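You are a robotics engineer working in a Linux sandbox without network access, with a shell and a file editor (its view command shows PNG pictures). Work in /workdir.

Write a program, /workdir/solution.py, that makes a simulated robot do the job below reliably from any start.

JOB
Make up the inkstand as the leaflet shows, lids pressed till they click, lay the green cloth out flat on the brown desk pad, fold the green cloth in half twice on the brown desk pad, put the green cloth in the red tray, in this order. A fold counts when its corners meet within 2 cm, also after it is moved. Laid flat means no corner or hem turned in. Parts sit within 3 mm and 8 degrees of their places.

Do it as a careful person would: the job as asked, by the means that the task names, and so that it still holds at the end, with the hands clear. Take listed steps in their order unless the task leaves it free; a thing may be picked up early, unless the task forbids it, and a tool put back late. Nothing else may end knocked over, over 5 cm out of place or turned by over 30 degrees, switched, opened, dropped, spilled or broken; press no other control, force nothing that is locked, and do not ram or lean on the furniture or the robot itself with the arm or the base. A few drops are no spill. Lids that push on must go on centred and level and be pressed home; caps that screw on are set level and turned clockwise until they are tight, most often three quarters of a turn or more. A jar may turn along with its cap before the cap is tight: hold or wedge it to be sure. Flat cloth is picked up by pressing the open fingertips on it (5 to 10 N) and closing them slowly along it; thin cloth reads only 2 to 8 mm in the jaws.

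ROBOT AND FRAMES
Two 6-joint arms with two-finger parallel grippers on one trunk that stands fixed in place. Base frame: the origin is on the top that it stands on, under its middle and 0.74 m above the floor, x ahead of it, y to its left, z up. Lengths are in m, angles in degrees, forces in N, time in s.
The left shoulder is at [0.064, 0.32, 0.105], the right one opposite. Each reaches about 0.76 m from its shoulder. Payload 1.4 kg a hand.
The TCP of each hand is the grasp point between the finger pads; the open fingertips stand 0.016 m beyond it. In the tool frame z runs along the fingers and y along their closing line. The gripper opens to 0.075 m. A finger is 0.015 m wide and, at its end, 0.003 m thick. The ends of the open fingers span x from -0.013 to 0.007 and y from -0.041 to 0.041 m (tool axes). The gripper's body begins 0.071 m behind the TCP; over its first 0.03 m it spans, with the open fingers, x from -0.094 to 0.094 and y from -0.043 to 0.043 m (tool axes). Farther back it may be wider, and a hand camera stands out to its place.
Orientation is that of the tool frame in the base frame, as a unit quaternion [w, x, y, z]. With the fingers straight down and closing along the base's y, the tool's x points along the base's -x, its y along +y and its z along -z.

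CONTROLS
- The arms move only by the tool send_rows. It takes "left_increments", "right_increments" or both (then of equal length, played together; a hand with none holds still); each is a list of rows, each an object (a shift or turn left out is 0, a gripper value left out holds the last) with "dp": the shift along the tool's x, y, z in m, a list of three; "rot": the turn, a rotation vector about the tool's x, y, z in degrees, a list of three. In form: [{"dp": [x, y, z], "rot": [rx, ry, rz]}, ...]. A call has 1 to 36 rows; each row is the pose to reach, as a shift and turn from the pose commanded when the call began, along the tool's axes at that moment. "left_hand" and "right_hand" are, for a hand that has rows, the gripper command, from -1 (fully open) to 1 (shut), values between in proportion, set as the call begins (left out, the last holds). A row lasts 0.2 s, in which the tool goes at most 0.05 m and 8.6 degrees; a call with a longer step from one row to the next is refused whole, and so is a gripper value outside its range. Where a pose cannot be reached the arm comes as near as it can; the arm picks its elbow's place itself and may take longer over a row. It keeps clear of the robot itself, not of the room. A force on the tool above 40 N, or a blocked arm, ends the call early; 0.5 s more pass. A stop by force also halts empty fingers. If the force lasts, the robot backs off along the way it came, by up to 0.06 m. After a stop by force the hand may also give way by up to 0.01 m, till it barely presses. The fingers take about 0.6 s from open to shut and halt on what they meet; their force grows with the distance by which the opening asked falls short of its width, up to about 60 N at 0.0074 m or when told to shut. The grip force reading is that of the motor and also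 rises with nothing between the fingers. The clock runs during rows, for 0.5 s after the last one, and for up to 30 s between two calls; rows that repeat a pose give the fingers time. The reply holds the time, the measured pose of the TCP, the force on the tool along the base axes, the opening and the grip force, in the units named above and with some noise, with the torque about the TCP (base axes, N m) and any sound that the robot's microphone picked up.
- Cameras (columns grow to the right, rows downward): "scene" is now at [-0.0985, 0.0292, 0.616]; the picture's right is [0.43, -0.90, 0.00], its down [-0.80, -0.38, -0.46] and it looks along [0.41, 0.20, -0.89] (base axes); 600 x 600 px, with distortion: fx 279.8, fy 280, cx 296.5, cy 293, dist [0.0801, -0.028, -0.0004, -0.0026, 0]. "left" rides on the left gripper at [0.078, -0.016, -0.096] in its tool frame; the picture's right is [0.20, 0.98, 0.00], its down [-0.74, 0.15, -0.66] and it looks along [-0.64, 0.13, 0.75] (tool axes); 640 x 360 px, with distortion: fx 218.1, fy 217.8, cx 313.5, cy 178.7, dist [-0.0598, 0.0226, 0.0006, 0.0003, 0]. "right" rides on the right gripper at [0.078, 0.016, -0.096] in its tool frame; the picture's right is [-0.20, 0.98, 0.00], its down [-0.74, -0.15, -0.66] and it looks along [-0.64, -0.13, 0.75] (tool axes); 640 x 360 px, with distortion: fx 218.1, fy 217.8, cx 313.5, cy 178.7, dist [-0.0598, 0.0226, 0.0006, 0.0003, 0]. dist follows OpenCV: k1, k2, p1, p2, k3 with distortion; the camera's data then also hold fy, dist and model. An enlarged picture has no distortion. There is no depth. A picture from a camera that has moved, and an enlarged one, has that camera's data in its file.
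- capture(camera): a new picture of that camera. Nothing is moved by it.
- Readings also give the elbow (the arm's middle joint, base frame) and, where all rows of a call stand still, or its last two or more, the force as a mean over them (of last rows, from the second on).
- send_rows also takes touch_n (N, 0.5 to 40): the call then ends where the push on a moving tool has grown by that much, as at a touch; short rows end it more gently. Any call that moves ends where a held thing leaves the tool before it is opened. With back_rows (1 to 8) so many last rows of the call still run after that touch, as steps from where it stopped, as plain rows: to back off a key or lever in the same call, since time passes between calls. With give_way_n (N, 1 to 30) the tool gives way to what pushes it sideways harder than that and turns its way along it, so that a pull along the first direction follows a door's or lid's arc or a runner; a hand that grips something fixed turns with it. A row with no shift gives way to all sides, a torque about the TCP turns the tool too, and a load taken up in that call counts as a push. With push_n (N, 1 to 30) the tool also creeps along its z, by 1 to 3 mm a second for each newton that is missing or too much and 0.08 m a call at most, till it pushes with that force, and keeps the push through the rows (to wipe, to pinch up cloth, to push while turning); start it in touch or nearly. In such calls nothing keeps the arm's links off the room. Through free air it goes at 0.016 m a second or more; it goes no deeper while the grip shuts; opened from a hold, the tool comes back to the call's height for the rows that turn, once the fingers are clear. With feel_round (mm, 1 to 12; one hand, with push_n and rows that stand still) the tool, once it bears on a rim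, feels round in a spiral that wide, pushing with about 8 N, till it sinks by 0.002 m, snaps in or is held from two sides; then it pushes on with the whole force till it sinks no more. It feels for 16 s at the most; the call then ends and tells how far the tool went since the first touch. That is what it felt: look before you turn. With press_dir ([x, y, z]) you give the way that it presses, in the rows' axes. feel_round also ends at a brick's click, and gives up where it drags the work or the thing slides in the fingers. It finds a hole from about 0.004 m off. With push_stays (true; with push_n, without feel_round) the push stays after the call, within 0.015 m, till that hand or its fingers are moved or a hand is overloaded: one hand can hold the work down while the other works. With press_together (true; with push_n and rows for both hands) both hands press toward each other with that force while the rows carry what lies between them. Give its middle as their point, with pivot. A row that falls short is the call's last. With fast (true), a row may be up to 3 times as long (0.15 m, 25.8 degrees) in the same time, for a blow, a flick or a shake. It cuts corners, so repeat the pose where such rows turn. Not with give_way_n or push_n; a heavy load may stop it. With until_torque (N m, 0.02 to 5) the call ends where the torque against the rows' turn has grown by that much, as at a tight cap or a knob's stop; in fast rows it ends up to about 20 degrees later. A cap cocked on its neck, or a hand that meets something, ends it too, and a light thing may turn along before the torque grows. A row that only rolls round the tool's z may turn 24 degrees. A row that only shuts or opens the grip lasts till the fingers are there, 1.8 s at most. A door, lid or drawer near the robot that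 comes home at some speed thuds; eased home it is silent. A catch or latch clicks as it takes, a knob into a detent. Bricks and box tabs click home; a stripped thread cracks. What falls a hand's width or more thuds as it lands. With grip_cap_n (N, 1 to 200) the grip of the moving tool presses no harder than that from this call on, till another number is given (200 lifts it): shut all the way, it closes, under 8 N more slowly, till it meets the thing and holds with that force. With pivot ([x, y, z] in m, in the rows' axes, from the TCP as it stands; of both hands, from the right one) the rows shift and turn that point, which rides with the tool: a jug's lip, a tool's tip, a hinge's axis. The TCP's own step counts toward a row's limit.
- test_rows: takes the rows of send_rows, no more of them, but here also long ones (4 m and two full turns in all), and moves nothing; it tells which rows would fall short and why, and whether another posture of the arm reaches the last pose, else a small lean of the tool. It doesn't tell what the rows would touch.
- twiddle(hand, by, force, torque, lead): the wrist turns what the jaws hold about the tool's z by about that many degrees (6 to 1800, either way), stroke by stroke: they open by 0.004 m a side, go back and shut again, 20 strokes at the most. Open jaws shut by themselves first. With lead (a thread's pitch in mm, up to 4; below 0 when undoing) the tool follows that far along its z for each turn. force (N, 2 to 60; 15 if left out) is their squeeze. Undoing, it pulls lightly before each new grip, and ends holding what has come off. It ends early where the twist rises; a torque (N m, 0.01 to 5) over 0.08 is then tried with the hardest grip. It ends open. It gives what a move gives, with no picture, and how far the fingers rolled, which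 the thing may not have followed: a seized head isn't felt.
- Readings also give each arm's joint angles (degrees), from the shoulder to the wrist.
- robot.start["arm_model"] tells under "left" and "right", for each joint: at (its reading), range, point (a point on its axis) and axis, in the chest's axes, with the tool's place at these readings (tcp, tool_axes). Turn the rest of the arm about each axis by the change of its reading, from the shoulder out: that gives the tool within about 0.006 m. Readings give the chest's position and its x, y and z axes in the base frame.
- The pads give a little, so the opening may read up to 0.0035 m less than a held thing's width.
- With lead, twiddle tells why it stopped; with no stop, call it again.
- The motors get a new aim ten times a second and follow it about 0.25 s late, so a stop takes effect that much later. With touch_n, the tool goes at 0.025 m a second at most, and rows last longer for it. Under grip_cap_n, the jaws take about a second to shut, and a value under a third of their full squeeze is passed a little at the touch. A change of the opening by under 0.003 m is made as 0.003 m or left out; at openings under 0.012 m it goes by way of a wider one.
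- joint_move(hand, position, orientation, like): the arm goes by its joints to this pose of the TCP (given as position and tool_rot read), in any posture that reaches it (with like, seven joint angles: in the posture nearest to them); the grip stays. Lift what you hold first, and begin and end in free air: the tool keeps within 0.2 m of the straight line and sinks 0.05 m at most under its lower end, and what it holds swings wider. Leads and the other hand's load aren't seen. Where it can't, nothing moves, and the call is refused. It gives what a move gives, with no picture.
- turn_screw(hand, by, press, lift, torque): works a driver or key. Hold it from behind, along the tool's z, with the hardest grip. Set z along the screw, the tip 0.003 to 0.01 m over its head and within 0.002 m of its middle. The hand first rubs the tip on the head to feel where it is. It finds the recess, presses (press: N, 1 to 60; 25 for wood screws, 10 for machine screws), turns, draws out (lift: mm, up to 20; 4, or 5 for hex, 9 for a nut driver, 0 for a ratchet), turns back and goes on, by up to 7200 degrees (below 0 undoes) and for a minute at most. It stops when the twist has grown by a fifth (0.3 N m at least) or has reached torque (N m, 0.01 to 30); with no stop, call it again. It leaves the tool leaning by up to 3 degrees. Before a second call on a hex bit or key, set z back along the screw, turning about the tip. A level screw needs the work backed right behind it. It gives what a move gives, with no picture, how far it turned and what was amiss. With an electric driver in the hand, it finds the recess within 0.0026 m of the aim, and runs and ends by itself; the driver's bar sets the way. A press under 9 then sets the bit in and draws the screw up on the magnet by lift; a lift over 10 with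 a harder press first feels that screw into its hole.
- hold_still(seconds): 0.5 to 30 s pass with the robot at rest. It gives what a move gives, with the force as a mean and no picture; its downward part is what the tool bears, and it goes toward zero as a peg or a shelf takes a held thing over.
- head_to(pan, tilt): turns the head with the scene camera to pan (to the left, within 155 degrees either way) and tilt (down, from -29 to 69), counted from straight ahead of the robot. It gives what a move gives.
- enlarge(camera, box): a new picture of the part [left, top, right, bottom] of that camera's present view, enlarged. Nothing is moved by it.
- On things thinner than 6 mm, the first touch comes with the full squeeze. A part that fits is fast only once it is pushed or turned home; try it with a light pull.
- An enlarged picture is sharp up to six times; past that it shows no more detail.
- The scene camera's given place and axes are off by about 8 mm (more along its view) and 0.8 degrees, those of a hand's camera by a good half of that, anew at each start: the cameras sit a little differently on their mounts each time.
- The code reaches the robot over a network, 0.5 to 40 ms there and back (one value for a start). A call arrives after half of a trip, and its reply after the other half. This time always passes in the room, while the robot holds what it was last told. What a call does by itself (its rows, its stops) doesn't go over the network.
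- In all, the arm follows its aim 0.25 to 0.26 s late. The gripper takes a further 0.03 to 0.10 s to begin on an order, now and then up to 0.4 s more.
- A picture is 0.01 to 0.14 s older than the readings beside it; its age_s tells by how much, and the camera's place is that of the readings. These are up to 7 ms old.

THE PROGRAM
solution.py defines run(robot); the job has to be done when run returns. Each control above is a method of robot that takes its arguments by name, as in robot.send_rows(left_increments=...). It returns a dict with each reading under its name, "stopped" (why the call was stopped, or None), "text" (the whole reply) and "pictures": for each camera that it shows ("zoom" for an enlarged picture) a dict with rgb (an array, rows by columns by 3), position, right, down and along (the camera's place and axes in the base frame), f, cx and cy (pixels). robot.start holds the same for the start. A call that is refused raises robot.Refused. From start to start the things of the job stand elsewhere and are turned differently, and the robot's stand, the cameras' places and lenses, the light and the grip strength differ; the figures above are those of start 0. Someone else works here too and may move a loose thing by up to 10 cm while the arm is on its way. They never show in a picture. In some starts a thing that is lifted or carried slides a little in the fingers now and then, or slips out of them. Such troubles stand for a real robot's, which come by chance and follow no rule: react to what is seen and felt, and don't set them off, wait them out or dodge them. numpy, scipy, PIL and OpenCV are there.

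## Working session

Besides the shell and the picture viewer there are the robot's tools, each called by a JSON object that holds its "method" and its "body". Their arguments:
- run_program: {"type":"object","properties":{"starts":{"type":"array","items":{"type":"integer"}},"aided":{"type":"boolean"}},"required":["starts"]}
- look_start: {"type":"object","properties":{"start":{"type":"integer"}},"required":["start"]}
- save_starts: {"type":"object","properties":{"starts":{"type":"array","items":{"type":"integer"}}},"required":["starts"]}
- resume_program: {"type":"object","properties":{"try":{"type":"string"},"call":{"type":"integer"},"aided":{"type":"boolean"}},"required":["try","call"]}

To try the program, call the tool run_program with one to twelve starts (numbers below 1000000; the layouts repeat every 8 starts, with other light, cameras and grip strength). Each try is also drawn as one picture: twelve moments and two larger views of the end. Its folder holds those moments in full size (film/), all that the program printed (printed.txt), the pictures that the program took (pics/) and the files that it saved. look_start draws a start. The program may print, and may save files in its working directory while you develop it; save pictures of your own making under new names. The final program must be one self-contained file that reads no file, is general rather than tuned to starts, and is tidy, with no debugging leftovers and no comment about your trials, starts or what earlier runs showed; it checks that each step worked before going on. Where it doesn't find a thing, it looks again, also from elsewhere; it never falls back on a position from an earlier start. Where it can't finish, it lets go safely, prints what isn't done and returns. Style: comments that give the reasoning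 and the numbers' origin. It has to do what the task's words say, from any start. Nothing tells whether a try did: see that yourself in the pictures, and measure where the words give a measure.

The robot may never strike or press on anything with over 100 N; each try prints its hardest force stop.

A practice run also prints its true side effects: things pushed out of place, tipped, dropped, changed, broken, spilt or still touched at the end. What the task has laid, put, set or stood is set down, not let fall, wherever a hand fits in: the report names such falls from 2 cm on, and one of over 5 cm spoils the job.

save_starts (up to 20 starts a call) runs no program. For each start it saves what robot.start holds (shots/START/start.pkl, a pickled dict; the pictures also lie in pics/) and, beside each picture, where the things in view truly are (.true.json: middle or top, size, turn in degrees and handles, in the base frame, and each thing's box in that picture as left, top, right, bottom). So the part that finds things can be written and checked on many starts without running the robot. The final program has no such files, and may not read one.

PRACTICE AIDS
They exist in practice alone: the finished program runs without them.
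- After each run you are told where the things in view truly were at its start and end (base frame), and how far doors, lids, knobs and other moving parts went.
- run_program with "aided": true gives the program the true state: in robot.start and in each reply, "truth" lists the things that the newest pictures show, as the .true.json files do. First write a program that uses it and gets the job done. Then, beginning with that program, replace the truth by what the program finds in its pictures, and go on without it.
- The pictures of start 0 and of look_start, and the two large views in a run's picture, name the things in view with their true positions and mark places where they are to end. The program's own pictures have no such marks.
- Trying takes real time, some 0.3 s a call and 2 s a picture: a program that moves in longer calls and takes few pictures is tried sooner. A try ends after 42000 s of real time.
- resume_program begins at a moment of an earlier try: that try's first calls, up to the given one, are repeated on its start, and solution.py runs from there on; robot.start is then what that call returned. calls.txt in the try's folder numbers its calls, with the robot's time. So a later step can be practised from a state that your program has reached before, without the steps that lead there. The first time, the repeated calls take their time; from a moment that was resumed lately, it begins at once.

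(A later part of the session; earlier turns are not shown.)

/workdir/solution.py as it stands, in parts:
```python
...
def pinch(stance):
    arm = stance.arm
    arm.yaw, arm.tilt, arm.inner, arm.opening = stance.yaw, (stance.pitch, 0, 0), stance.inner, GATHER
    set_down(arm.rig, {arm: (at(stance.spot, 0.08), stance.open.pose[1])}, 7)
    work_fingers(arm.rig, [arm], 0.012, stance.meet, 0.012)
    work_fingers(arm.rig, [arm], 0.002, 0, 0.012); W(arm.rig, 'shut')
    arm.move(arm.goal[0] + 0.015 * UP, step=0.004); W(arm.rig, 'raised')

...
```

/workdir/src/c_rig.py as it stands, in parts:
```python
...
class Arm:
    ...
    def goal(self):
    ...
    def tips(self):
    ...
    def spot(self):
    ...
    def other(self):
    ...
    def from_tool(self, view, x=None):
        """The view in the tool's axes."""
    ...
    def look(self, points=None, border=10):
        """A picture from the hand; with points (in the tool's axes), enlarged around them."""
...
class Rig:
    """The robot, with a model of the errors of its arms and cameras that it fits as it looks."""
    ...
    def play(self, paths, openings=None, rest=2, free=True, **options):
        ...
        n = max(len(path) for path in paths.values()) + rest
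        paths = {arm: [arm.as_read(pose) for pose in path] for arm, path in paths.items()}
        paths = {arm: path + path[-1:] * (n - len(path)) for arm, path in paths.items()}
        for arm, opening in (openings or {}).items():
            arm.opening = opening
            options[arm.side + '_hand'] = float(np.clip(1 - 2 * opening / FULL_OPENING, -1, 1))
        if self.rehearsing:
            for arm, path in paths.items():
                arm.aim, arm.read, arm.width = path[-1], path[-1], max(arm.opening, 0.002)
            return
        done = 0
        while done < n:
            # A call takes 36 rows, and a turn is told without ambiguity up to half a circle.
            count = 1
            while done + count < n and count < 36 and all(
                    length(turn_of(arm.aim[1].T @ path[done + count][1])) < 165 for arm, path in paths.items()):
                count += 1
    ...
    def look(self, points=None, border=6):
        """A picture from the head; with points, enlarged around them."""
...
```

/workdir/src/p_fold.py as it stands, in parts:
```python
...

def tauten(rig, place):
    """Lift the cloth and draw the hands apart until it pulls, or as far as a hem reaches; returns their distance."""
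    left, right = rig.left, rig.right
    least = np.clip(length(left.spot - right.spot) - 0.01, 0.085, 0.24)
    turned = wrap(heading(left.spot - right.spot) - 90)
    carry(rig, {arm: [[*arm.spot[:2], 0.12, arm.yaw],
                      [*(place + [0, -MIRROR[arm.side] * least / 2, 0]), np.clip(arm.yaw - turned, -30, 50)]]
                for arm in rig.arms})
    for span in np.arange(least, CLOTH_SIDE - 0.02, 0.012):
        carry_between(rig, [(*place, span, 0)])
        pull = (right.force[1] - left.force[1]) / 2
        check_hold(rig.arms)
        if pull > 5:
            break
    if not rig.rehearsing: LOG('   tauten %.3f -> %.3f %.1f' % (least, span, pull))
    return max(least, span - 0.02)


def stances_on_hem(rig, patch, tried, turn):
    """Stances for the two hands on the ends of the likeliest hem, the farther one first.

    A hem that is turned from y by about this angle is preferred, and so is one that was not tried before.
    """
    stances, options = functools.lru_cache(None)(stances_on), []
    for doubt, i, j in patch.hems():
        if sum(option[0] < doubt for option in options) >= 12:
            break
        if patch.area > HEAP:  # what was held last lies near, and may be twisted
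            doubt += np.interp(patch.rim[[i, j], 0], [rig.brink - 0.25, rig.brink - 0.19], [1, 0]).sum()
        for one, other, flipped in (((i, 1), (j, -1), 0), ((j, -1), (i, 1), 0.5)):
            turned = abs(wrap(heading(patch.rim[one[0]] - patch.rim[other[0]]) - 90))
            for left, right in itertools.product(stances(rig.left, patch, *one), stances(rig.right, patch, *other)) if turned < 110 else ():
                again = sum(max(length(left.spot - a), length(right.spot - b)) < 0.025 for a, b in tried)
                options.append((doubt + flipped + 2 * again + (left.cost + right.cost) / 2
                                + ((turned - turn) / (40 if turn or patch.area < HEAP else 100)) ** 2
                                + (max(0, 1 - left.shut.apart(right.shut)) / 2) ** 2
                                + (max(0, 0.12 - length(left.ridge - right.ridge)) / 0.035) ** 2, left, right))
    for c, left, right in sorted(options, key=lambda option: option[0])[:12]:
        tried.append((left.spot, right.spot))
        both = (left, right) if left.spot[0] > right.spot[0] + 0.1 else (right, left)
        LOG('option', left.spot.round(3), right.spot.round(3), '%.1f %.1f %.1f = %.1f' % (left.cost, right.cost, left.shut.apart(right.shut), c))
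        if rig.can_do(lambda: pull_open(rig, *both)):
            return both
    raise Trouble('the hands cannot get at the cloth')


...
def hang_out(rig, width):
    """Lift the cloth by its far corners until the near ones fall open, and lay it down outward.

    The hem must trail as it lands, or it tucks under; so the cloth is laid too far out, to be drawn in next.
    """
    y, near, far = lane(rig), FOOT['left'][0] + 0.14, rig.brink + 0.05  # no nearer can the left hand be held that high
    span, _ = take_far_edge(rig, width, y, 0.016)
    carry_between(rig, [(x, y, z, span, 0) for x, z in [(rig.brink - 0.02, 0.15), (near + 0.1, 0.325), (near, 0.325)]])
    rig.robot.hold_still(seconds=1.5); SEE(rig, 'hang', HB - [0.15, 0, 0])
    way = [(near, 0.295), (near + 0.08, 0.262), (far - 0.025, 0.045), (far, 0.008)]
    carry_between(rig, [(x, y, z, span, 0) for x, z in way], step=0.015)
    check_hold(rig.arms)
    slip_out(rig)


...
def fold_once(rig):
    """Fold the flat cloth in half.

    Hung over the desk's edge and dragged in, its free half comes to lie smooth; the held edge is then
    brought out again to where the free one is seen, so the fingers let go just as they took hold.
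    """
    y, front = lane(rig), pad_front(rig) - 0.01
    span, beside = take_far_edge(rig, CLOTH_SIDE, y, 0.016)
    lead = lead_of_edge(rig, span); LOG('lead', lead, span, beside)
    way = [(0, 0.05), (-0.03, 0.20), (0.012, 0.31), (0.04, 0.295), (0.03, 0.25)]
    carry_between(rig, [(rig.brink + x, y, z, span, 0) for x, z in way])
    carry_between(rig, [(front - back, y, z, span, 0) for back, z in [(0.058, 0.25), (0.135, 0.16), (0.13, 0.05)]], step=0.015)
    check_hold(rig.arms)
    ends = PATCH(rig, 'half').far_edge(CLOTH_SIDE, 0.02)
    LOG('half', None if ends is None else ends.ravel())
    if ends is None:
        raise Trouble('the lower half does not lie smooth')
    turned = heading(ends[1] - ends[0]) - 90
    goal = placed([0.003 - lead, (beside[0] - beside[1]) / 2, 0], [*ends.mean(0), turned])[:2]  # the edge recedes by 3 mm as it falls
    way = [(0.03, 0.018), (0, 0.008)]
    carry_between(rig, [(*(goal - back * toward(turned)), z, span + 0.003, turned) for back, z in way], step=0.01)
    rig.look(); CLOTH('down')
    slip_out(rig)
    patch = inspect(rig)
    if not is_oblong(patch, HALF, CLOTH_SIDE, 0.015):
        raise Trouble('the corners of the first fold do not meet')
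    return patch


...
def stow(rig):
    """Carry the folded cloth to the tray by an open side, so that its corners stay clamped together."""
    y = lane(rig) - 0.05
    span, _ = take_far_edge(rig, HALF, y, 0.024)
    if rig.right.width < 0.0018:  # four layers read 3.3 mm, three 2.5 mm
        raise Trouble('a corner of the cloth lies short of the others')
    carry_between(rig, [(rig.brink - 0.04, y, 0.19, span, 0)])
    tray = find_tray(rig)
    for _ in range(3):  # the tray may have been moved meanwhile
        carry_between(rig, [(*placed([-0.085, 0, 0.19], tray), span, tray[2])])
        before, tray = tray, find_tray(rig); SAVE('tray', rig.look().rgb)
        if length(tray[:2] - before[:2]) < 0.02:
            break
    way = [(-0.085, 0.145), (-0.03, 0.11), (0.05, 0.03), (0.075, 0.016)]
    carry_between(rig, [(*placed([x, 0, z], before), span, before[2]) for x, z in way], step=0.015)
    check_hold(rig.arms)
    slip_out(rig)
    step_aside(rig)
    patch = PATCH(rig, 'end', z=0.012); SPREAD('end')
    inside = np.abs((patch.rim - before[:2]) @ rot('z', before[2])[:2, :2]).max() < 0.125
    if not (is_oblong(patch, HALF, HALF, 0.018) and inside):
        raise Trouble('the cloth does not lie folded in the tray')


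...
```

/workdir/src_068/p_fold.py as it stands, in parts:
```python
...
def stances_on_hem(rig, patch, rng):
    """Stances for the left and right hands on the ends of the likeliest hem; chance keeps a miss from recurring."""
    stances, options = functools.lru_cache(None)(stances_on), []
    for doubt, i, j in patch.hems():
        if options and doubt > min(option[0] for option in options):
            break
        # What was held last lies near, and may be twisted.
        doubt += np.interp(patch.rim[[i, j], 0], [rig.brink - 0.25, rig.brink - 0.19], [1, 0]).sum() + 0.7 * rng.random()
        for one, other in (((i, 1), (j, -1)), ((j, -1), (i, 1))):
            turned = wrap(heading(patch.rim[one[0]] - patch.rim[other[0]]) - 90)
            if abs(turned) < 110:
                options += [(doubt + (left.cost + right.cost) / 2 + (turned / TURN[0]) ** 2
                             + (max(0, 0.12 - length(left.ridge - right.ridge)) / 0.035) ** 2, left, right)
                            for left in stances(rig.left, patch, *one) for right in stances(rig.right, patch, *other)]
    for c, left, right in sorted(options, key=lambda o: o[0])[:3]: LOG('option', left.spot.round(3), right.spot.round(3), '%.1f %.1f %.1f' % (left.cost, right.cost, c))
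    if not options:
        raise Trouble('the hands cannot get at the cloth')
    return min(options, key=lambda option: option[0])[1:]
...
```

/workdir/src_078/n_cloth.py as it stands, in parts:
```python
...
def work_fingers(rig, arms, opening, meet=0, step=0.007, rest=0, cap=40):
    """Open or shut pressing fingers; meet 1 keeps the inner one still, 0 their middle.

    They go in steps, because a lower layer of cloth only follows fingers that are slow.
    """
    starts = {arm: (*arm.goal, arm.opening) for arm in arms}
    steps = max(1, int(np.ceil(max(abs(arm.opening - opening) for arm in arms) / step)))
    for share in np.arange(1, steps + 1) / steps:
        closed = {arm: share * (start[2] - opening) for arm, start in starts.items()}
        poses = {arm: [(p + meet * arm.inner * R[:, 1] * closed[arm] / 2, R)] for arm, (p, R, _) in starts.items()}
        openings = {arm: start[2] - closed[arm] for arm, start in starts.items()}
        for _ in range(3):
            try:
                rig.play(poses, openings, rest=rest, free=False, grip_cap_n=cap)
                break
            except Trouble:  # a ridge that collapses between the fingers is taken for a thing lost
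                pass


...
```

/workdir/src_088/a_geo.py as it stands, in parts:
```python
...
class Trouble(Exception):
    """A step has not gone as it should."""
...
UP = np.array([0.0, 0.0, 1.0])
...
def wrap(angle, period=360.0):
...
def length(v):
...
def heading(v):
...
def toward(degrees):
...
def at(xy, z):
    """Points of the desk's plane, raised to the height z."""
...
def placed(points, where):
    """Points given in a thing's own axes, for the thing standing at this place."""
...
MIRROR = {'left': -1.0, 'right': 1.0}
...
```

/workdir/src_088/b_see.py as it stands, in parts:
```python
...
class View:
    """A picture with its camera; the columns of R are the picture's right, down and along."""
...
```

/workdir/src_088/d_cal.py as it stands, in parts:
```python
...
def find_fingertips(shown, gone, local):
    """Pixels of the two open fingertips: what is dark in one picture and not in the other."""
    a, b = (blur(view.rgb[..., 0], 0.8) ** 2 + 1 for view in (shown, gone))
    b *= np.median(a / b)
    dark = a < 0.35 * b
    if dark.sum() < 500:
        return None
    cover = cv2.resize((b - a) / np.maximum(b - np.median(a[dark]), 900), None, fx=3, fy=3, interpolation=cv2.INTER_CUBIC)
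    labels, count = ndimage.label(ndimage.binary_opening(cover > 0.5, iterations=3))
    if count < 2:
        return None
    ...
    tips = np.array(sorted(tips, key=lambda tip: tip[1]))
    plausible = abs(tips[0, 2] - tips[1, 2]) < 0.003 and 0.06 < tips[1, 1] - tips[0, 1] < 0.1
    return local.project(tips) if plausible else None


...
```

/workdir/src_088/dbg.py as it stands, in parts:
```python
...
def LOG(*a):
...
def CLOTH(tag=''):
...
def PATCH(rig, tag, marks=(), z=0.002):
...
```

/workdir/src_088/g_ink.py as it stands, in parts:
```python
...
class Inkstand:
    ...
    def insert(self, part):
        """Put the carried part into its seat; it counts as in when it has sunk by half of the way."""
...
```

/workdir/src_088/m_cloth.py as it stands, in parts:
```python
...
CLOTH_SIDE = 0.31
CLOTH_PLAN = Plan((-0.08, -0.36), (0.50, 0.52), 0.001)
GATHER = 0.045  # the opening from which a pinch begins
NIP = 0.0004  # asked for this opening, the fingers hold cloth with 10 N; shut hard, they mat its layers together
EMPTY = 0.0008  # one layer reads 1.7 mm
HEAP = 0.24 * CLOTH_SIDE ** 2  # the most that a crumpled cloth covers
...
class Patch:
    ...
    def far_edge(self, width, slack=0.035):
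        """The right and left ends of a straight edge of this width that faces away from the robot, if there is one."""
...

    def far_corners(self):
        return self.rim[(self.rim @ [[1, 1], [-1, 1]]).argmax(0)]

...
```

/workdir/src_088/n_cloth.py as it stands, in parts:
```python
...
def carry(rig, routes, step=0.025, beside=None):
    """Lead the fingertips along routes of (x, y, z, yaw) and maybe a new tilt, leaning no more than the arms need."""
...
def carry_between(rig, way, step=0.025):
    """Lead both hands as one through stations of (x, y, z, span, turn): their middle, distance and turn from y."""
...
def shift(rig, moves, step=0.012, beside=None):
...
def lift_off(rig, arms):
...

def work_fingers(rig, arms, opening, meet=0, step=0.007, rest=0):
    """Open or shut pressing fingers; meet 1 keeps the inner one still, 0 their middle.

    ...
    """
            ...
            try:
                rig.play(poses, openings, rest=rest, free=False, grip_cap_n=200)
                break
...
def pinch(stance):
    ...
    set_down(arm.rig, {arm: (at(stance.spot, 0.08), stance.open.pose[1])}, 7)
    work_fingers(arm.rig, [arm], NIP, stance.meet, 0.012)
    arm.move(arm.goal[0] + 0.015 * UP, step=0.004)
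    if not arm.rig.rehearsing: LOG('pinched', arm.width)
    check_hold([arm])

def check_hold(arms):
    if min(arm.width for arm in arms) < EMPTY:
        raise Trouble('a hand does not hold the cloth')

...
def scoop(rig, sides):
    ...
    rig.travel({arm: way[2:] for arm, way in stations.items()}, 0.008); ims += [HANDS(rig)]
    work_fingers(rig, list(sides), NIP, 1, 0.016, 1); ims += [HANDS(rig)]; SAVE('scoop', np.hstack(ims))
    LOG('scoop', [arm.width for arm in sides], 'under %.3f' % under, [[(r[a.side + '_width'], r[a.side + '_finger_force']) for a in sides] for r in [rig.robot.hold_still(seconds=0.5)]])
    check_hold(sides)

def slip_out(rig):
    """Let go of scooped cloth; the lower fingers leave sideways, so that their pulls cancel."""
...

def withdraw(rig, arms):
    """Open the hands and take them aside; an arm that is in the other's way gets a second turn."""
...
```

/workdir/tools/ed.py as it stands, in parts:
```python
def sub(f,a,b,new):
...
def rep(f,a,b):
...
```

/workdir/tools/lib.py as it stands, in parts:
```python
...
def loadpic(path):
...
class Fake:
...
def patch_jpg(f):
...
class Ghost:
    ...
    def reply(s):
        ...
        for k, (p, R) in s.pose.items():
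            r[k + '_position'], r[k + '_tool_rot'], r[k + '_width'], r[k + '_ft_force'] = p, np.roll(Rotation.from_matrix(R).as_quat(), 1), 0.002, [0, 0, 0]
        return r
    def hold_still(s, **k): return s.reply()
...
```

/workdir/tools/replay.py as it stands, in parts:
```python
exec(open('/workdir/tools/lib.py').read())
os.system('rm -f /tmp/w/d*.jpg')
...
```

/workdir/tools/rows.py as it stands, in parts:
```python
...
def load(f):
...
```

View /workdir/pics/a.png

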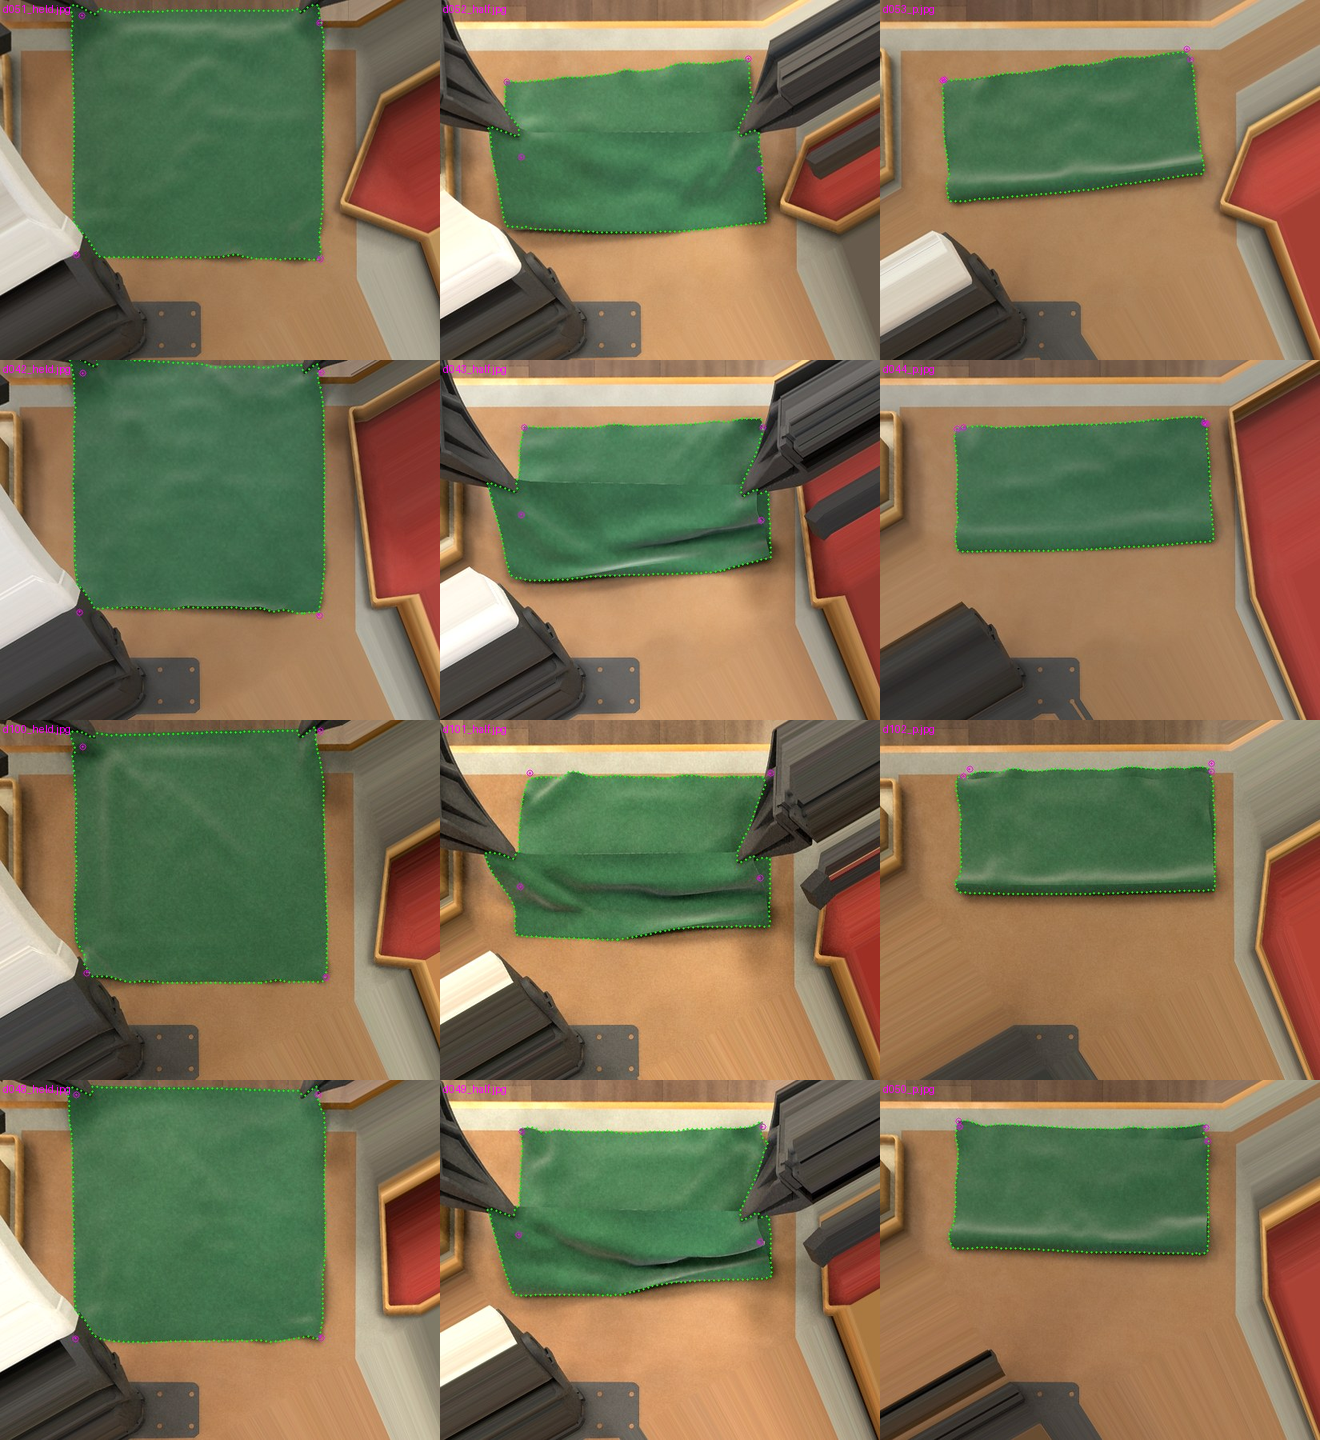

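{"method": "save_starts", "body": {"starts": [36]}}

```text
shots/36: start.pkl, pics/000_scene.true.json, pics/000_right.true.json, pics/000_left.true.json
```

```bash
cd /workdir && cat > /tmp/t30.py <<'E'
exec(open('/workdir/tools/lib.py').read())
rig=Rig(Fake(pickle.load(open('/workdir/shots/36/start.pkl','rb'))))
src=open('/workdir/src/d_cal.py').read().replace("    plausible =", "    print(tips); plausible =").replace("    if dark.sum() < 500", "    print(dark.sum())\n    if dark.sum() < 500")
exec(src)
for a,b in ((15,17),(22,24),(29,31)):
    s,g=[View(loadpic('/workdir/runs/088_start36/pics/%03d_zoom.png'%k)) for k in (a,b)]
    print(find_fingertips(s,g,rig.right.from_tool(s)))
print(rig.right.mount)
E
python3 /tmp/t30.py
```

```text
34722
[[ 0.     -0.0562  0.0343]
 [ 0.      0.0446  0.0349]]
None
34774
[[ 0.     -0.0561  0.0343]
 [ 0.      0.0446  0.035 ]]
None
18802
[[ 0.     -0.0561  0.0343]
 [ 0.      0.0508  0.0377]]
None
(array([ 0.079 ,  0.0167, -0.099 ]), array([[-0.204 , -0.7378, -0.6435],
       [ 0.979 , -0.1534, -0.1345],
       [ 0.0006, -0.6574,  0.7536]]))
```

```bash
cd /workdir && python3 - <<'E'
import sys; sys.path.insert(0,'tools')
from ed import *
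rep('d_cal.py',"0.06 < tips[1, 1] - tips[0, 1] < 0.1\n","0.055 < tips[1, 1] - tips[0, 1] < 0.125\n")
rep('m_cloth.py',"NIP = 0.0004  # asked for this opening, the fingers hold cloth with 10 N; shut hard, they mat its layers together\nEMPTY = 0.0008  # one layer reads 1.7 mm",
 "NIP = 0.002  # a ridge of cloth is 2.3 mm thick, so this opening holds it gently, with 2 to 10 N\nEMPTY = 0.0008  # half of what one layer reads between shut fingers")
rep('n_cloth.py',"    work_fingers(arm.rig, [arm], NIP, stance.meet, 0.012)\n","    work_fingers(arm.rig, [arm], 0.012, stance.meet, 0.012)\n    work_fingers(arm.rig, [arm], NIP, 0, 0.012, cap=10)  # so small an opening is only met by a hand at rest\n")
rep('n_cloth.py',"meet=0, step=0.007, rest=0):","meet, step, rest=0, cap=200):")
rep('n_cloth.py',"free=False, grip_cap_n=200)","free=False, grip_cap_n=cap)")
rep('n_cloth.py',"LOG('pinched', arm.width)","LOG('pinched', arm.width, arm.squeeze)")
rep('n_cloth.py','''def check_hold(arms):
    if min(arm.width for arm in arms) < EMPTY:
''','''def holds(arm):
    """Empty fingers either shut right up, or stop at their opening with a force that reads under 0.3 N."""
    return arm.opening < 1.5 * NIP and arm.width > EMPTY and arm.squeeze > 0.7


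def check_hold(arms):
    if not all(map(holds, arms)):
''')
rep('c_rig.py',"arm.aim, arm.read, arm.width = path[-1], path[-1], max(arm.opening, 0.002)","arm.aim, arm.read, arm.width, arm.squeeze = path[-1], path[-1], max(arm.opening, NIP), 5.0")
rep('n_cloth.py',"work_fingers(rig, list(sides), NIP, 1, 0.016, 1)","work_fingers(rig, list(sides), 0.0, 1, 0.016, 1)")
rep('n_cloth.py',", 'under %.3f' % under, [[(r[a.side + '_width'], r[a.side + '_finger_force']) for a in sides] for r in [rig.robot.hold_still(seconds=0.5)]])",")")
sub('n_cloth.py','def slip_out(rig):','def withdraw','''def slip_out(rig, arms):
    """Let go of scooped cloth; the lower fingers leave sideways, so that their pulls cancel."""
    for arm in arms:
        arm.inner = -np.sign(arm.goal[1][2, 1])
    work_fingers(rig, arms, 0.02, 1, 0.02, 1)
    shift(rig, {arm: at(-MIRROR[arm.side] * 0.035 * toward(arm.yaw + 90), 0.003) for arm in arms})
    lift_off(rig, arms)


def put_down(rig):
    """After a mishap, lay whatever hangs from the hands on the pad, and free them."""
    holding = [arm for arm in rig.arms if holds(arm) and arm.tips[2] > 0.04]
    withdraw(rig, [arm for arm in rig.arms if arm not in holding])
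    if holding:
        move = rig.model['pad'][:2] + [0.08, -0.04] - np.mean([arm.spot[:2] for arm in holding], 0)
        with contextlib.suppress(Trouble):
            shift(rig, {arm: at(move, max(0, 0.15 - arm.spot[2])) for arm in holding}, 0.025)
        with contextlib.suppress(Trouble):
            shift(rig, {arm: (0.012 - arm.spot[2]) * UP for arm in holding}, 0.025)
            if holding[0].opening < EMPTY:
                slip_out(rig, holding)
        withdraw(rig, holding)


''')
s=open('src/p_fold.py').read().replace('slip_out(rig)','slip_out(rig, rig.arms)'); open('src/p_fold.py','w').write(s)
sub('p_fold.py','def tauten','def stances_on_hem','''def hanging_yaw(yaw):
    """The nearest yaw that both wrists can keep while the cloth hangs between them."""
    return np.clip(yaw, -30, 50)


def tauten(rig, place):
    """Lift the cloth and draw the hands apart until it pulls, or as far as a hem reaches; returns their distance.

    The pull is lost in the joints' friction, but the soft arms then trail by more than their usual 1.5 mm.
    """
    left, right = rig.left, rig.right
    least = np.clip(length(left.spot - right.spot) - 0.01, 0.085, 0.24)
    turned = wrap(heading(left.spot - right.spot) - 90)
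    carry(rig, {arm: [[*arm.spot[:2], 0.12, arm.yaw],
                      [*(place + [0, -MIRROR[arm.side] * least / 2, 0]), hanging_yaw(arm.yaw - turned)]]
                for arm in rig.arms}); f0 = []
    for span in np.arange(least + 0.005, CLOTH_SIDE - 0.02, 0.01):
        carry_between(rig, [(*place, span, 0)])
        check_hold(rig.arms)
        lag = sum(MIRROR[arm.side] * (arm.read[0] - arm.aim[0])[1] for arm in rig.arms); f0.append(round(lag * 1000, 1))
        if lag > 0.004:
            break
    if not rig.rehearsing: LOG('   tauten %.3f -> %.3f' % (least, span), f0)
    return max(least, span - 0.012)


''')
rep('p_fold.py','''            turned = abs(wrap(heading(patch.rim[one[0]] - patch.rim[other[0]]) - 90))
            for left, right in itertools.product(stances(rig.left, patch, *one), stances(rig.right, patch, *other)) if turned < 110 else ():
                again = sum(max(length(left.spot - a), length(right.spot - b)) < 0.025 for a, b in tried)
                options.append((doubt + flipped + 2 * again + (left.cost + right.cost) / 2
                                + ((turned - turn) /''','''            turned = wrap(heading(patch.rim[one[0]] - patch.rim[other[0]]) - 90)
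            if abs(turned) > 110:
                continue
            for left, right in itertools.product(stances(rig.left, patch, *one), stances(rig.right, patch, *other)):
                again = sum(max(length(left.spot - a), length(right.spot - b)) < 0.025 for a, b in tried)
                twist = max(abs(each.yaw - turned - hanging_yaw(each.yaw - turned)) for each in (left, right))
                options.append((doubt + flipped + 2 * again + (left.cost + right.cost) / 2 + (twist / 70) ** 2
                                + ((abs(turned) - turn) /''')
sub('p_fold.py',"    turned = heading(ends[1] - ends[0]) - 90\n    goal = placed([0.003 - lead","    rig.look(); CLOTH('down')",'''    turned = heading(ends[1] - ends[0]) - 90
    aside = (beside[0] - beside[1]) / 2
    carry_between(rig, [(*placed([-0.045 - lead, aside, 0.02], [*ends.mean(0), turned]), span + 0.003, turned)], step=0.01)
    ends = PATCH(rig, 'again').onto_far_edge(ends); LOG('again', ends.ravel())  # the lower half creeps along with the upper
    turned = heading(ends[1] - ends[0]) - 90
    way = [(-0.02, 0.015), (0.004, 0.008)]  # the held edge recedes by 4 mm as it falls
    carry_between(rig, [(*placed([x - lead, aside, z], [*ends.mean(0), turned]), span + 0.003, turned) for x, z in way], step=0.01)
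''')
rep('p_fold.py','''    if rig.right.width < 0.0018:  # four layers read 3.3 mm, three 2.5 mm
        raise Trouble('a corner of the cloth lies short of the others')
''','')
rep('m_cloth.py','''    def far_corners(self):''','''    def onto_far_edge(self, ends):
        """Two points shifted along x onto the line that fits the far edge between them, where no hand hides it."""
        rows = np.argwhere(self.mask.any(0))[:, 0]
        edge = CLOTH_PLAN.xy[len(self.mask) - 1 - self.mask[::-1, rows].argmax(0), rows]
        edge = edge[(edge[:, 1] > ends[0, 1] + 0.04) & (edge[:, 1] < ends[1, 1] - 0.025)]
        slope, offset = stats.theilslopes(edge[:, 0], edge[:, 1])[:2]
        return np.c_[offset + slope * ends[:, 1], ends[:, 1]]

    def far_corners(self):''')
E
sed -n 1,30p src/a_geo.py; grep -n "class Plan" -A28 src/b_see.py src/a_geo.py; cat tools/ed.py
```

```text
import contextlib
import copy
import functools
import itertools
import re

import cv2
import numpy as np
from scipy import ndimage
from scipy.spatial.distance import cdist
from scipy.spatial.transform import Rotation


class Trouble(Exception):
    """A step has not gone as it should."""


# A picture that lacks what is looked for leaves an empty selection, on which numpy raises the other two.
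MISHAPS = (Trouble, ValueError, IndexError)


# ---------------------------------------------------------------- geometry

UP = np.array([0.0, 0.0, 1.0])


def rot(axis, degrees):
    c, s = np.cos(np.radians(degrees)), np.sin(np.radians(degrees))
    if axis == 'x':
        return np.array([[1, 0, 0], [0, c, -s], [0, s, c]])
src/b_see.py:109:class Plan:
src/b_see.py-110-    """A grid over the desk; the first index runs along x, the second along y."""
src/b_see.py-111-
src/b_see.py-112-    def __init__(self, low, high, cell):
src/b_see.py-113-        self.low, self.cell = np.array(low, float), cell
src/b_see.py-114-        self.xy = np.stack(np.meshgrid(*(np.arange(a, b, cell) for a, b in zip(low, high)), indexing='ij'), -1)
src/b_see.py-115-
src/b_see.py-116-    def picture(self, view, z):
src/b_see.py-117-        """The level z as the view shows it, seen from straight above, and which cells are in view."""
src/b_see.py-118-        uv = view.project(at(self.xy, z))
src/b_see.py-119-        return sample(view.rgb, uv), view.inside(uv)
src/b_see.py-120-
src/b_see.py-121-    def pixel(self, xy):
src/b_see.py-122-        return ((np.asarray(xy)[..., :2] - self.low) / self.cell)[..., ::-1]
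src/b_see.py-123-
src/b_see.py-124-    def place(self, pixel):
src/b_see.py-125-        return np.asarray(pixel, float)[..., ::-1] * self.cell + self.low
src/b_see.py-126-
src/b_see.py-127-
src/b_see.py-128-# An outline is an array (n, 2, 3) of edge elements: a point and one a hair further along the edge.
src/b_see.py-129-# Seen from above, the surface that the outline belongs to lies on its left.
src/b_see.py-130-
src/b_see.py-131-def segment(a, b, n):
src/b_see.py-132-    a, b = np.asarray(a, float), np.asarray(b, float)
src/b_see.py-133-    points = a + (b - a) * ((np.arange(n) + 1) / (n + 1))[:, None]
src/b_see.py-134-    return np.stack([points, points + unit(b - a) * 1e-4], 1)
src/b_see.py-135-
src/b_see.py-136-
src/b_see.py-137-def polygon(corners, n):
def sub(f,a,b,new):
    f='/workdir/src/'+f; s=open(f).read(); i=s.index(a); j=s.index(b,i+1) if b else len(s); open(f,'w').write(s[:i]+new+s[j:])
def rep(f,a,b):
    f='/workdir/src/'+f; s=open(f).read(); assert s.count(a)==1,(s.count(a),a); open(f,'w').write(s.replace(a,b))
```

```bash
cd /workdir && python3 - <<'E'
import sys; sys.path.insert(0,'tools')
from ed import *
rep('a_geo.py',"from scipy import ndimage\n","from scipy import ndimage, stats\n")
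rep('m_cloth.py',"rows = np.argwhere(self.mask.any(0))[:, 0]\n        edge = CLOTH_PLAN.xy[len(self.mask) - 1 - self.mask[::-1, rows].argmax(0), rows]","columns = np.flatnonzero(self.mask.any(0))\n        edge = CLOTH_PLAN.xy[-1 - self.mask[::-1, columns].argmax(0), columns]")
rep('p_fold.py',"far_edge(CLOTH_SIDE, 0.02)","far_edge(CLOTH_SIDE, 0.025)")
E
tools/b.sh; cat > /tmp/t31.py <<'E'
exec(open('/workdir/tools/lib.py').read())
for f in ('088_start47/d049_half','088_start42/d052_half'):
    P=patch_jpg('/workdir/runs/'+f+'.jpg'); e=P.far_edge(CLOTH_SIDE,0.03); print(e.ravel(), P.onto_far_edge(e).ravel())
E
python3 /tmp/t31.py; cat /tmp/t24.py | head -30
```

```text
[0.4268 0.0487 0.4224 0.3498] [0.423  0.0487 0.423  0.3498]
[0.3949 0.0654 0.3342 0.371 ] [0.3961 0.0654 0.3644 0.371 ]
exec(open('/workdir/tools/lib.py').read())
K=[0]
def LOG(*a): K[0]+=a[0]=='option'
n=bad=0; t0=time.time()
for s in map(int, sys.argv[1:]):
    run='078_start%d'%s
    for f in sorted(glob.glob('/workdir/runs/%s/d*_q.jpg'%run))[:4]:
        P=patch_jpg(f)
        if P.area>0.35*CLOTH_SIDE**2: continue
        rig=ghostly(run); rig.brink=0.447; step_aside(rig); n+=1
        both=[]
        try:
            both=stances_on_hem(rig,P,[],0); pull_open(rig,*both); r='ok'
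        except MISHAPS as t: r='%s %s'%(t,WHERE(t)); bad+=1
        print(s,f[-10:],'%.2f'%(P.area/CLOTH_SIDE**2),[(b.arm.side[0],(b.spot*1000).round(),round(b.yaw),b.pitch) for b in both],'%.2f'%rig.robot.least,r,K,flush=True); K[0]=0
print(bad,n,time.time()-t0)
```

```bash
cd /workdir && sed -i "s/r\[k + '_ft_force'\] = p, np.roll(Rotation.from_matrix(R).as_quat(), 1), 0.002, \[0, 0, 0\]/r[k + '_ft_force'], r[k + '_finger_force'] = p, np.roll(Rotation.from_matrix(R).as_quat(), 1), 0.002, [0, 0, 0], 5/" tools/lib.py && timeout 500 python3 /tmp/t24.py 24
```

```text
24 d034_q.jpg 0.18 [('r', array([376., 147.]), 103, 24), ('l', array([326., 234.]), 33, 0)] 0.43 ok [1]
24 d036_q.jpg 0.19 [('r', array([373., 135.]), 99, 24), ('l', array([327., 232.]), 34, 0)] 0.54 ok [2]
24 d038_q.jpg 0.19 [('r', array([362., 112.]), 91, 16), ('l', array([353., 209.]), 12, 0)] 0.77 ok [1]
24 d041_q.jpg 0.32 [('l', array([333., 323.]), -25, 0), ('r', array([165., 125.]), -7, -8)] 0.71 ok [1]
0 4 38.25499773025513
```

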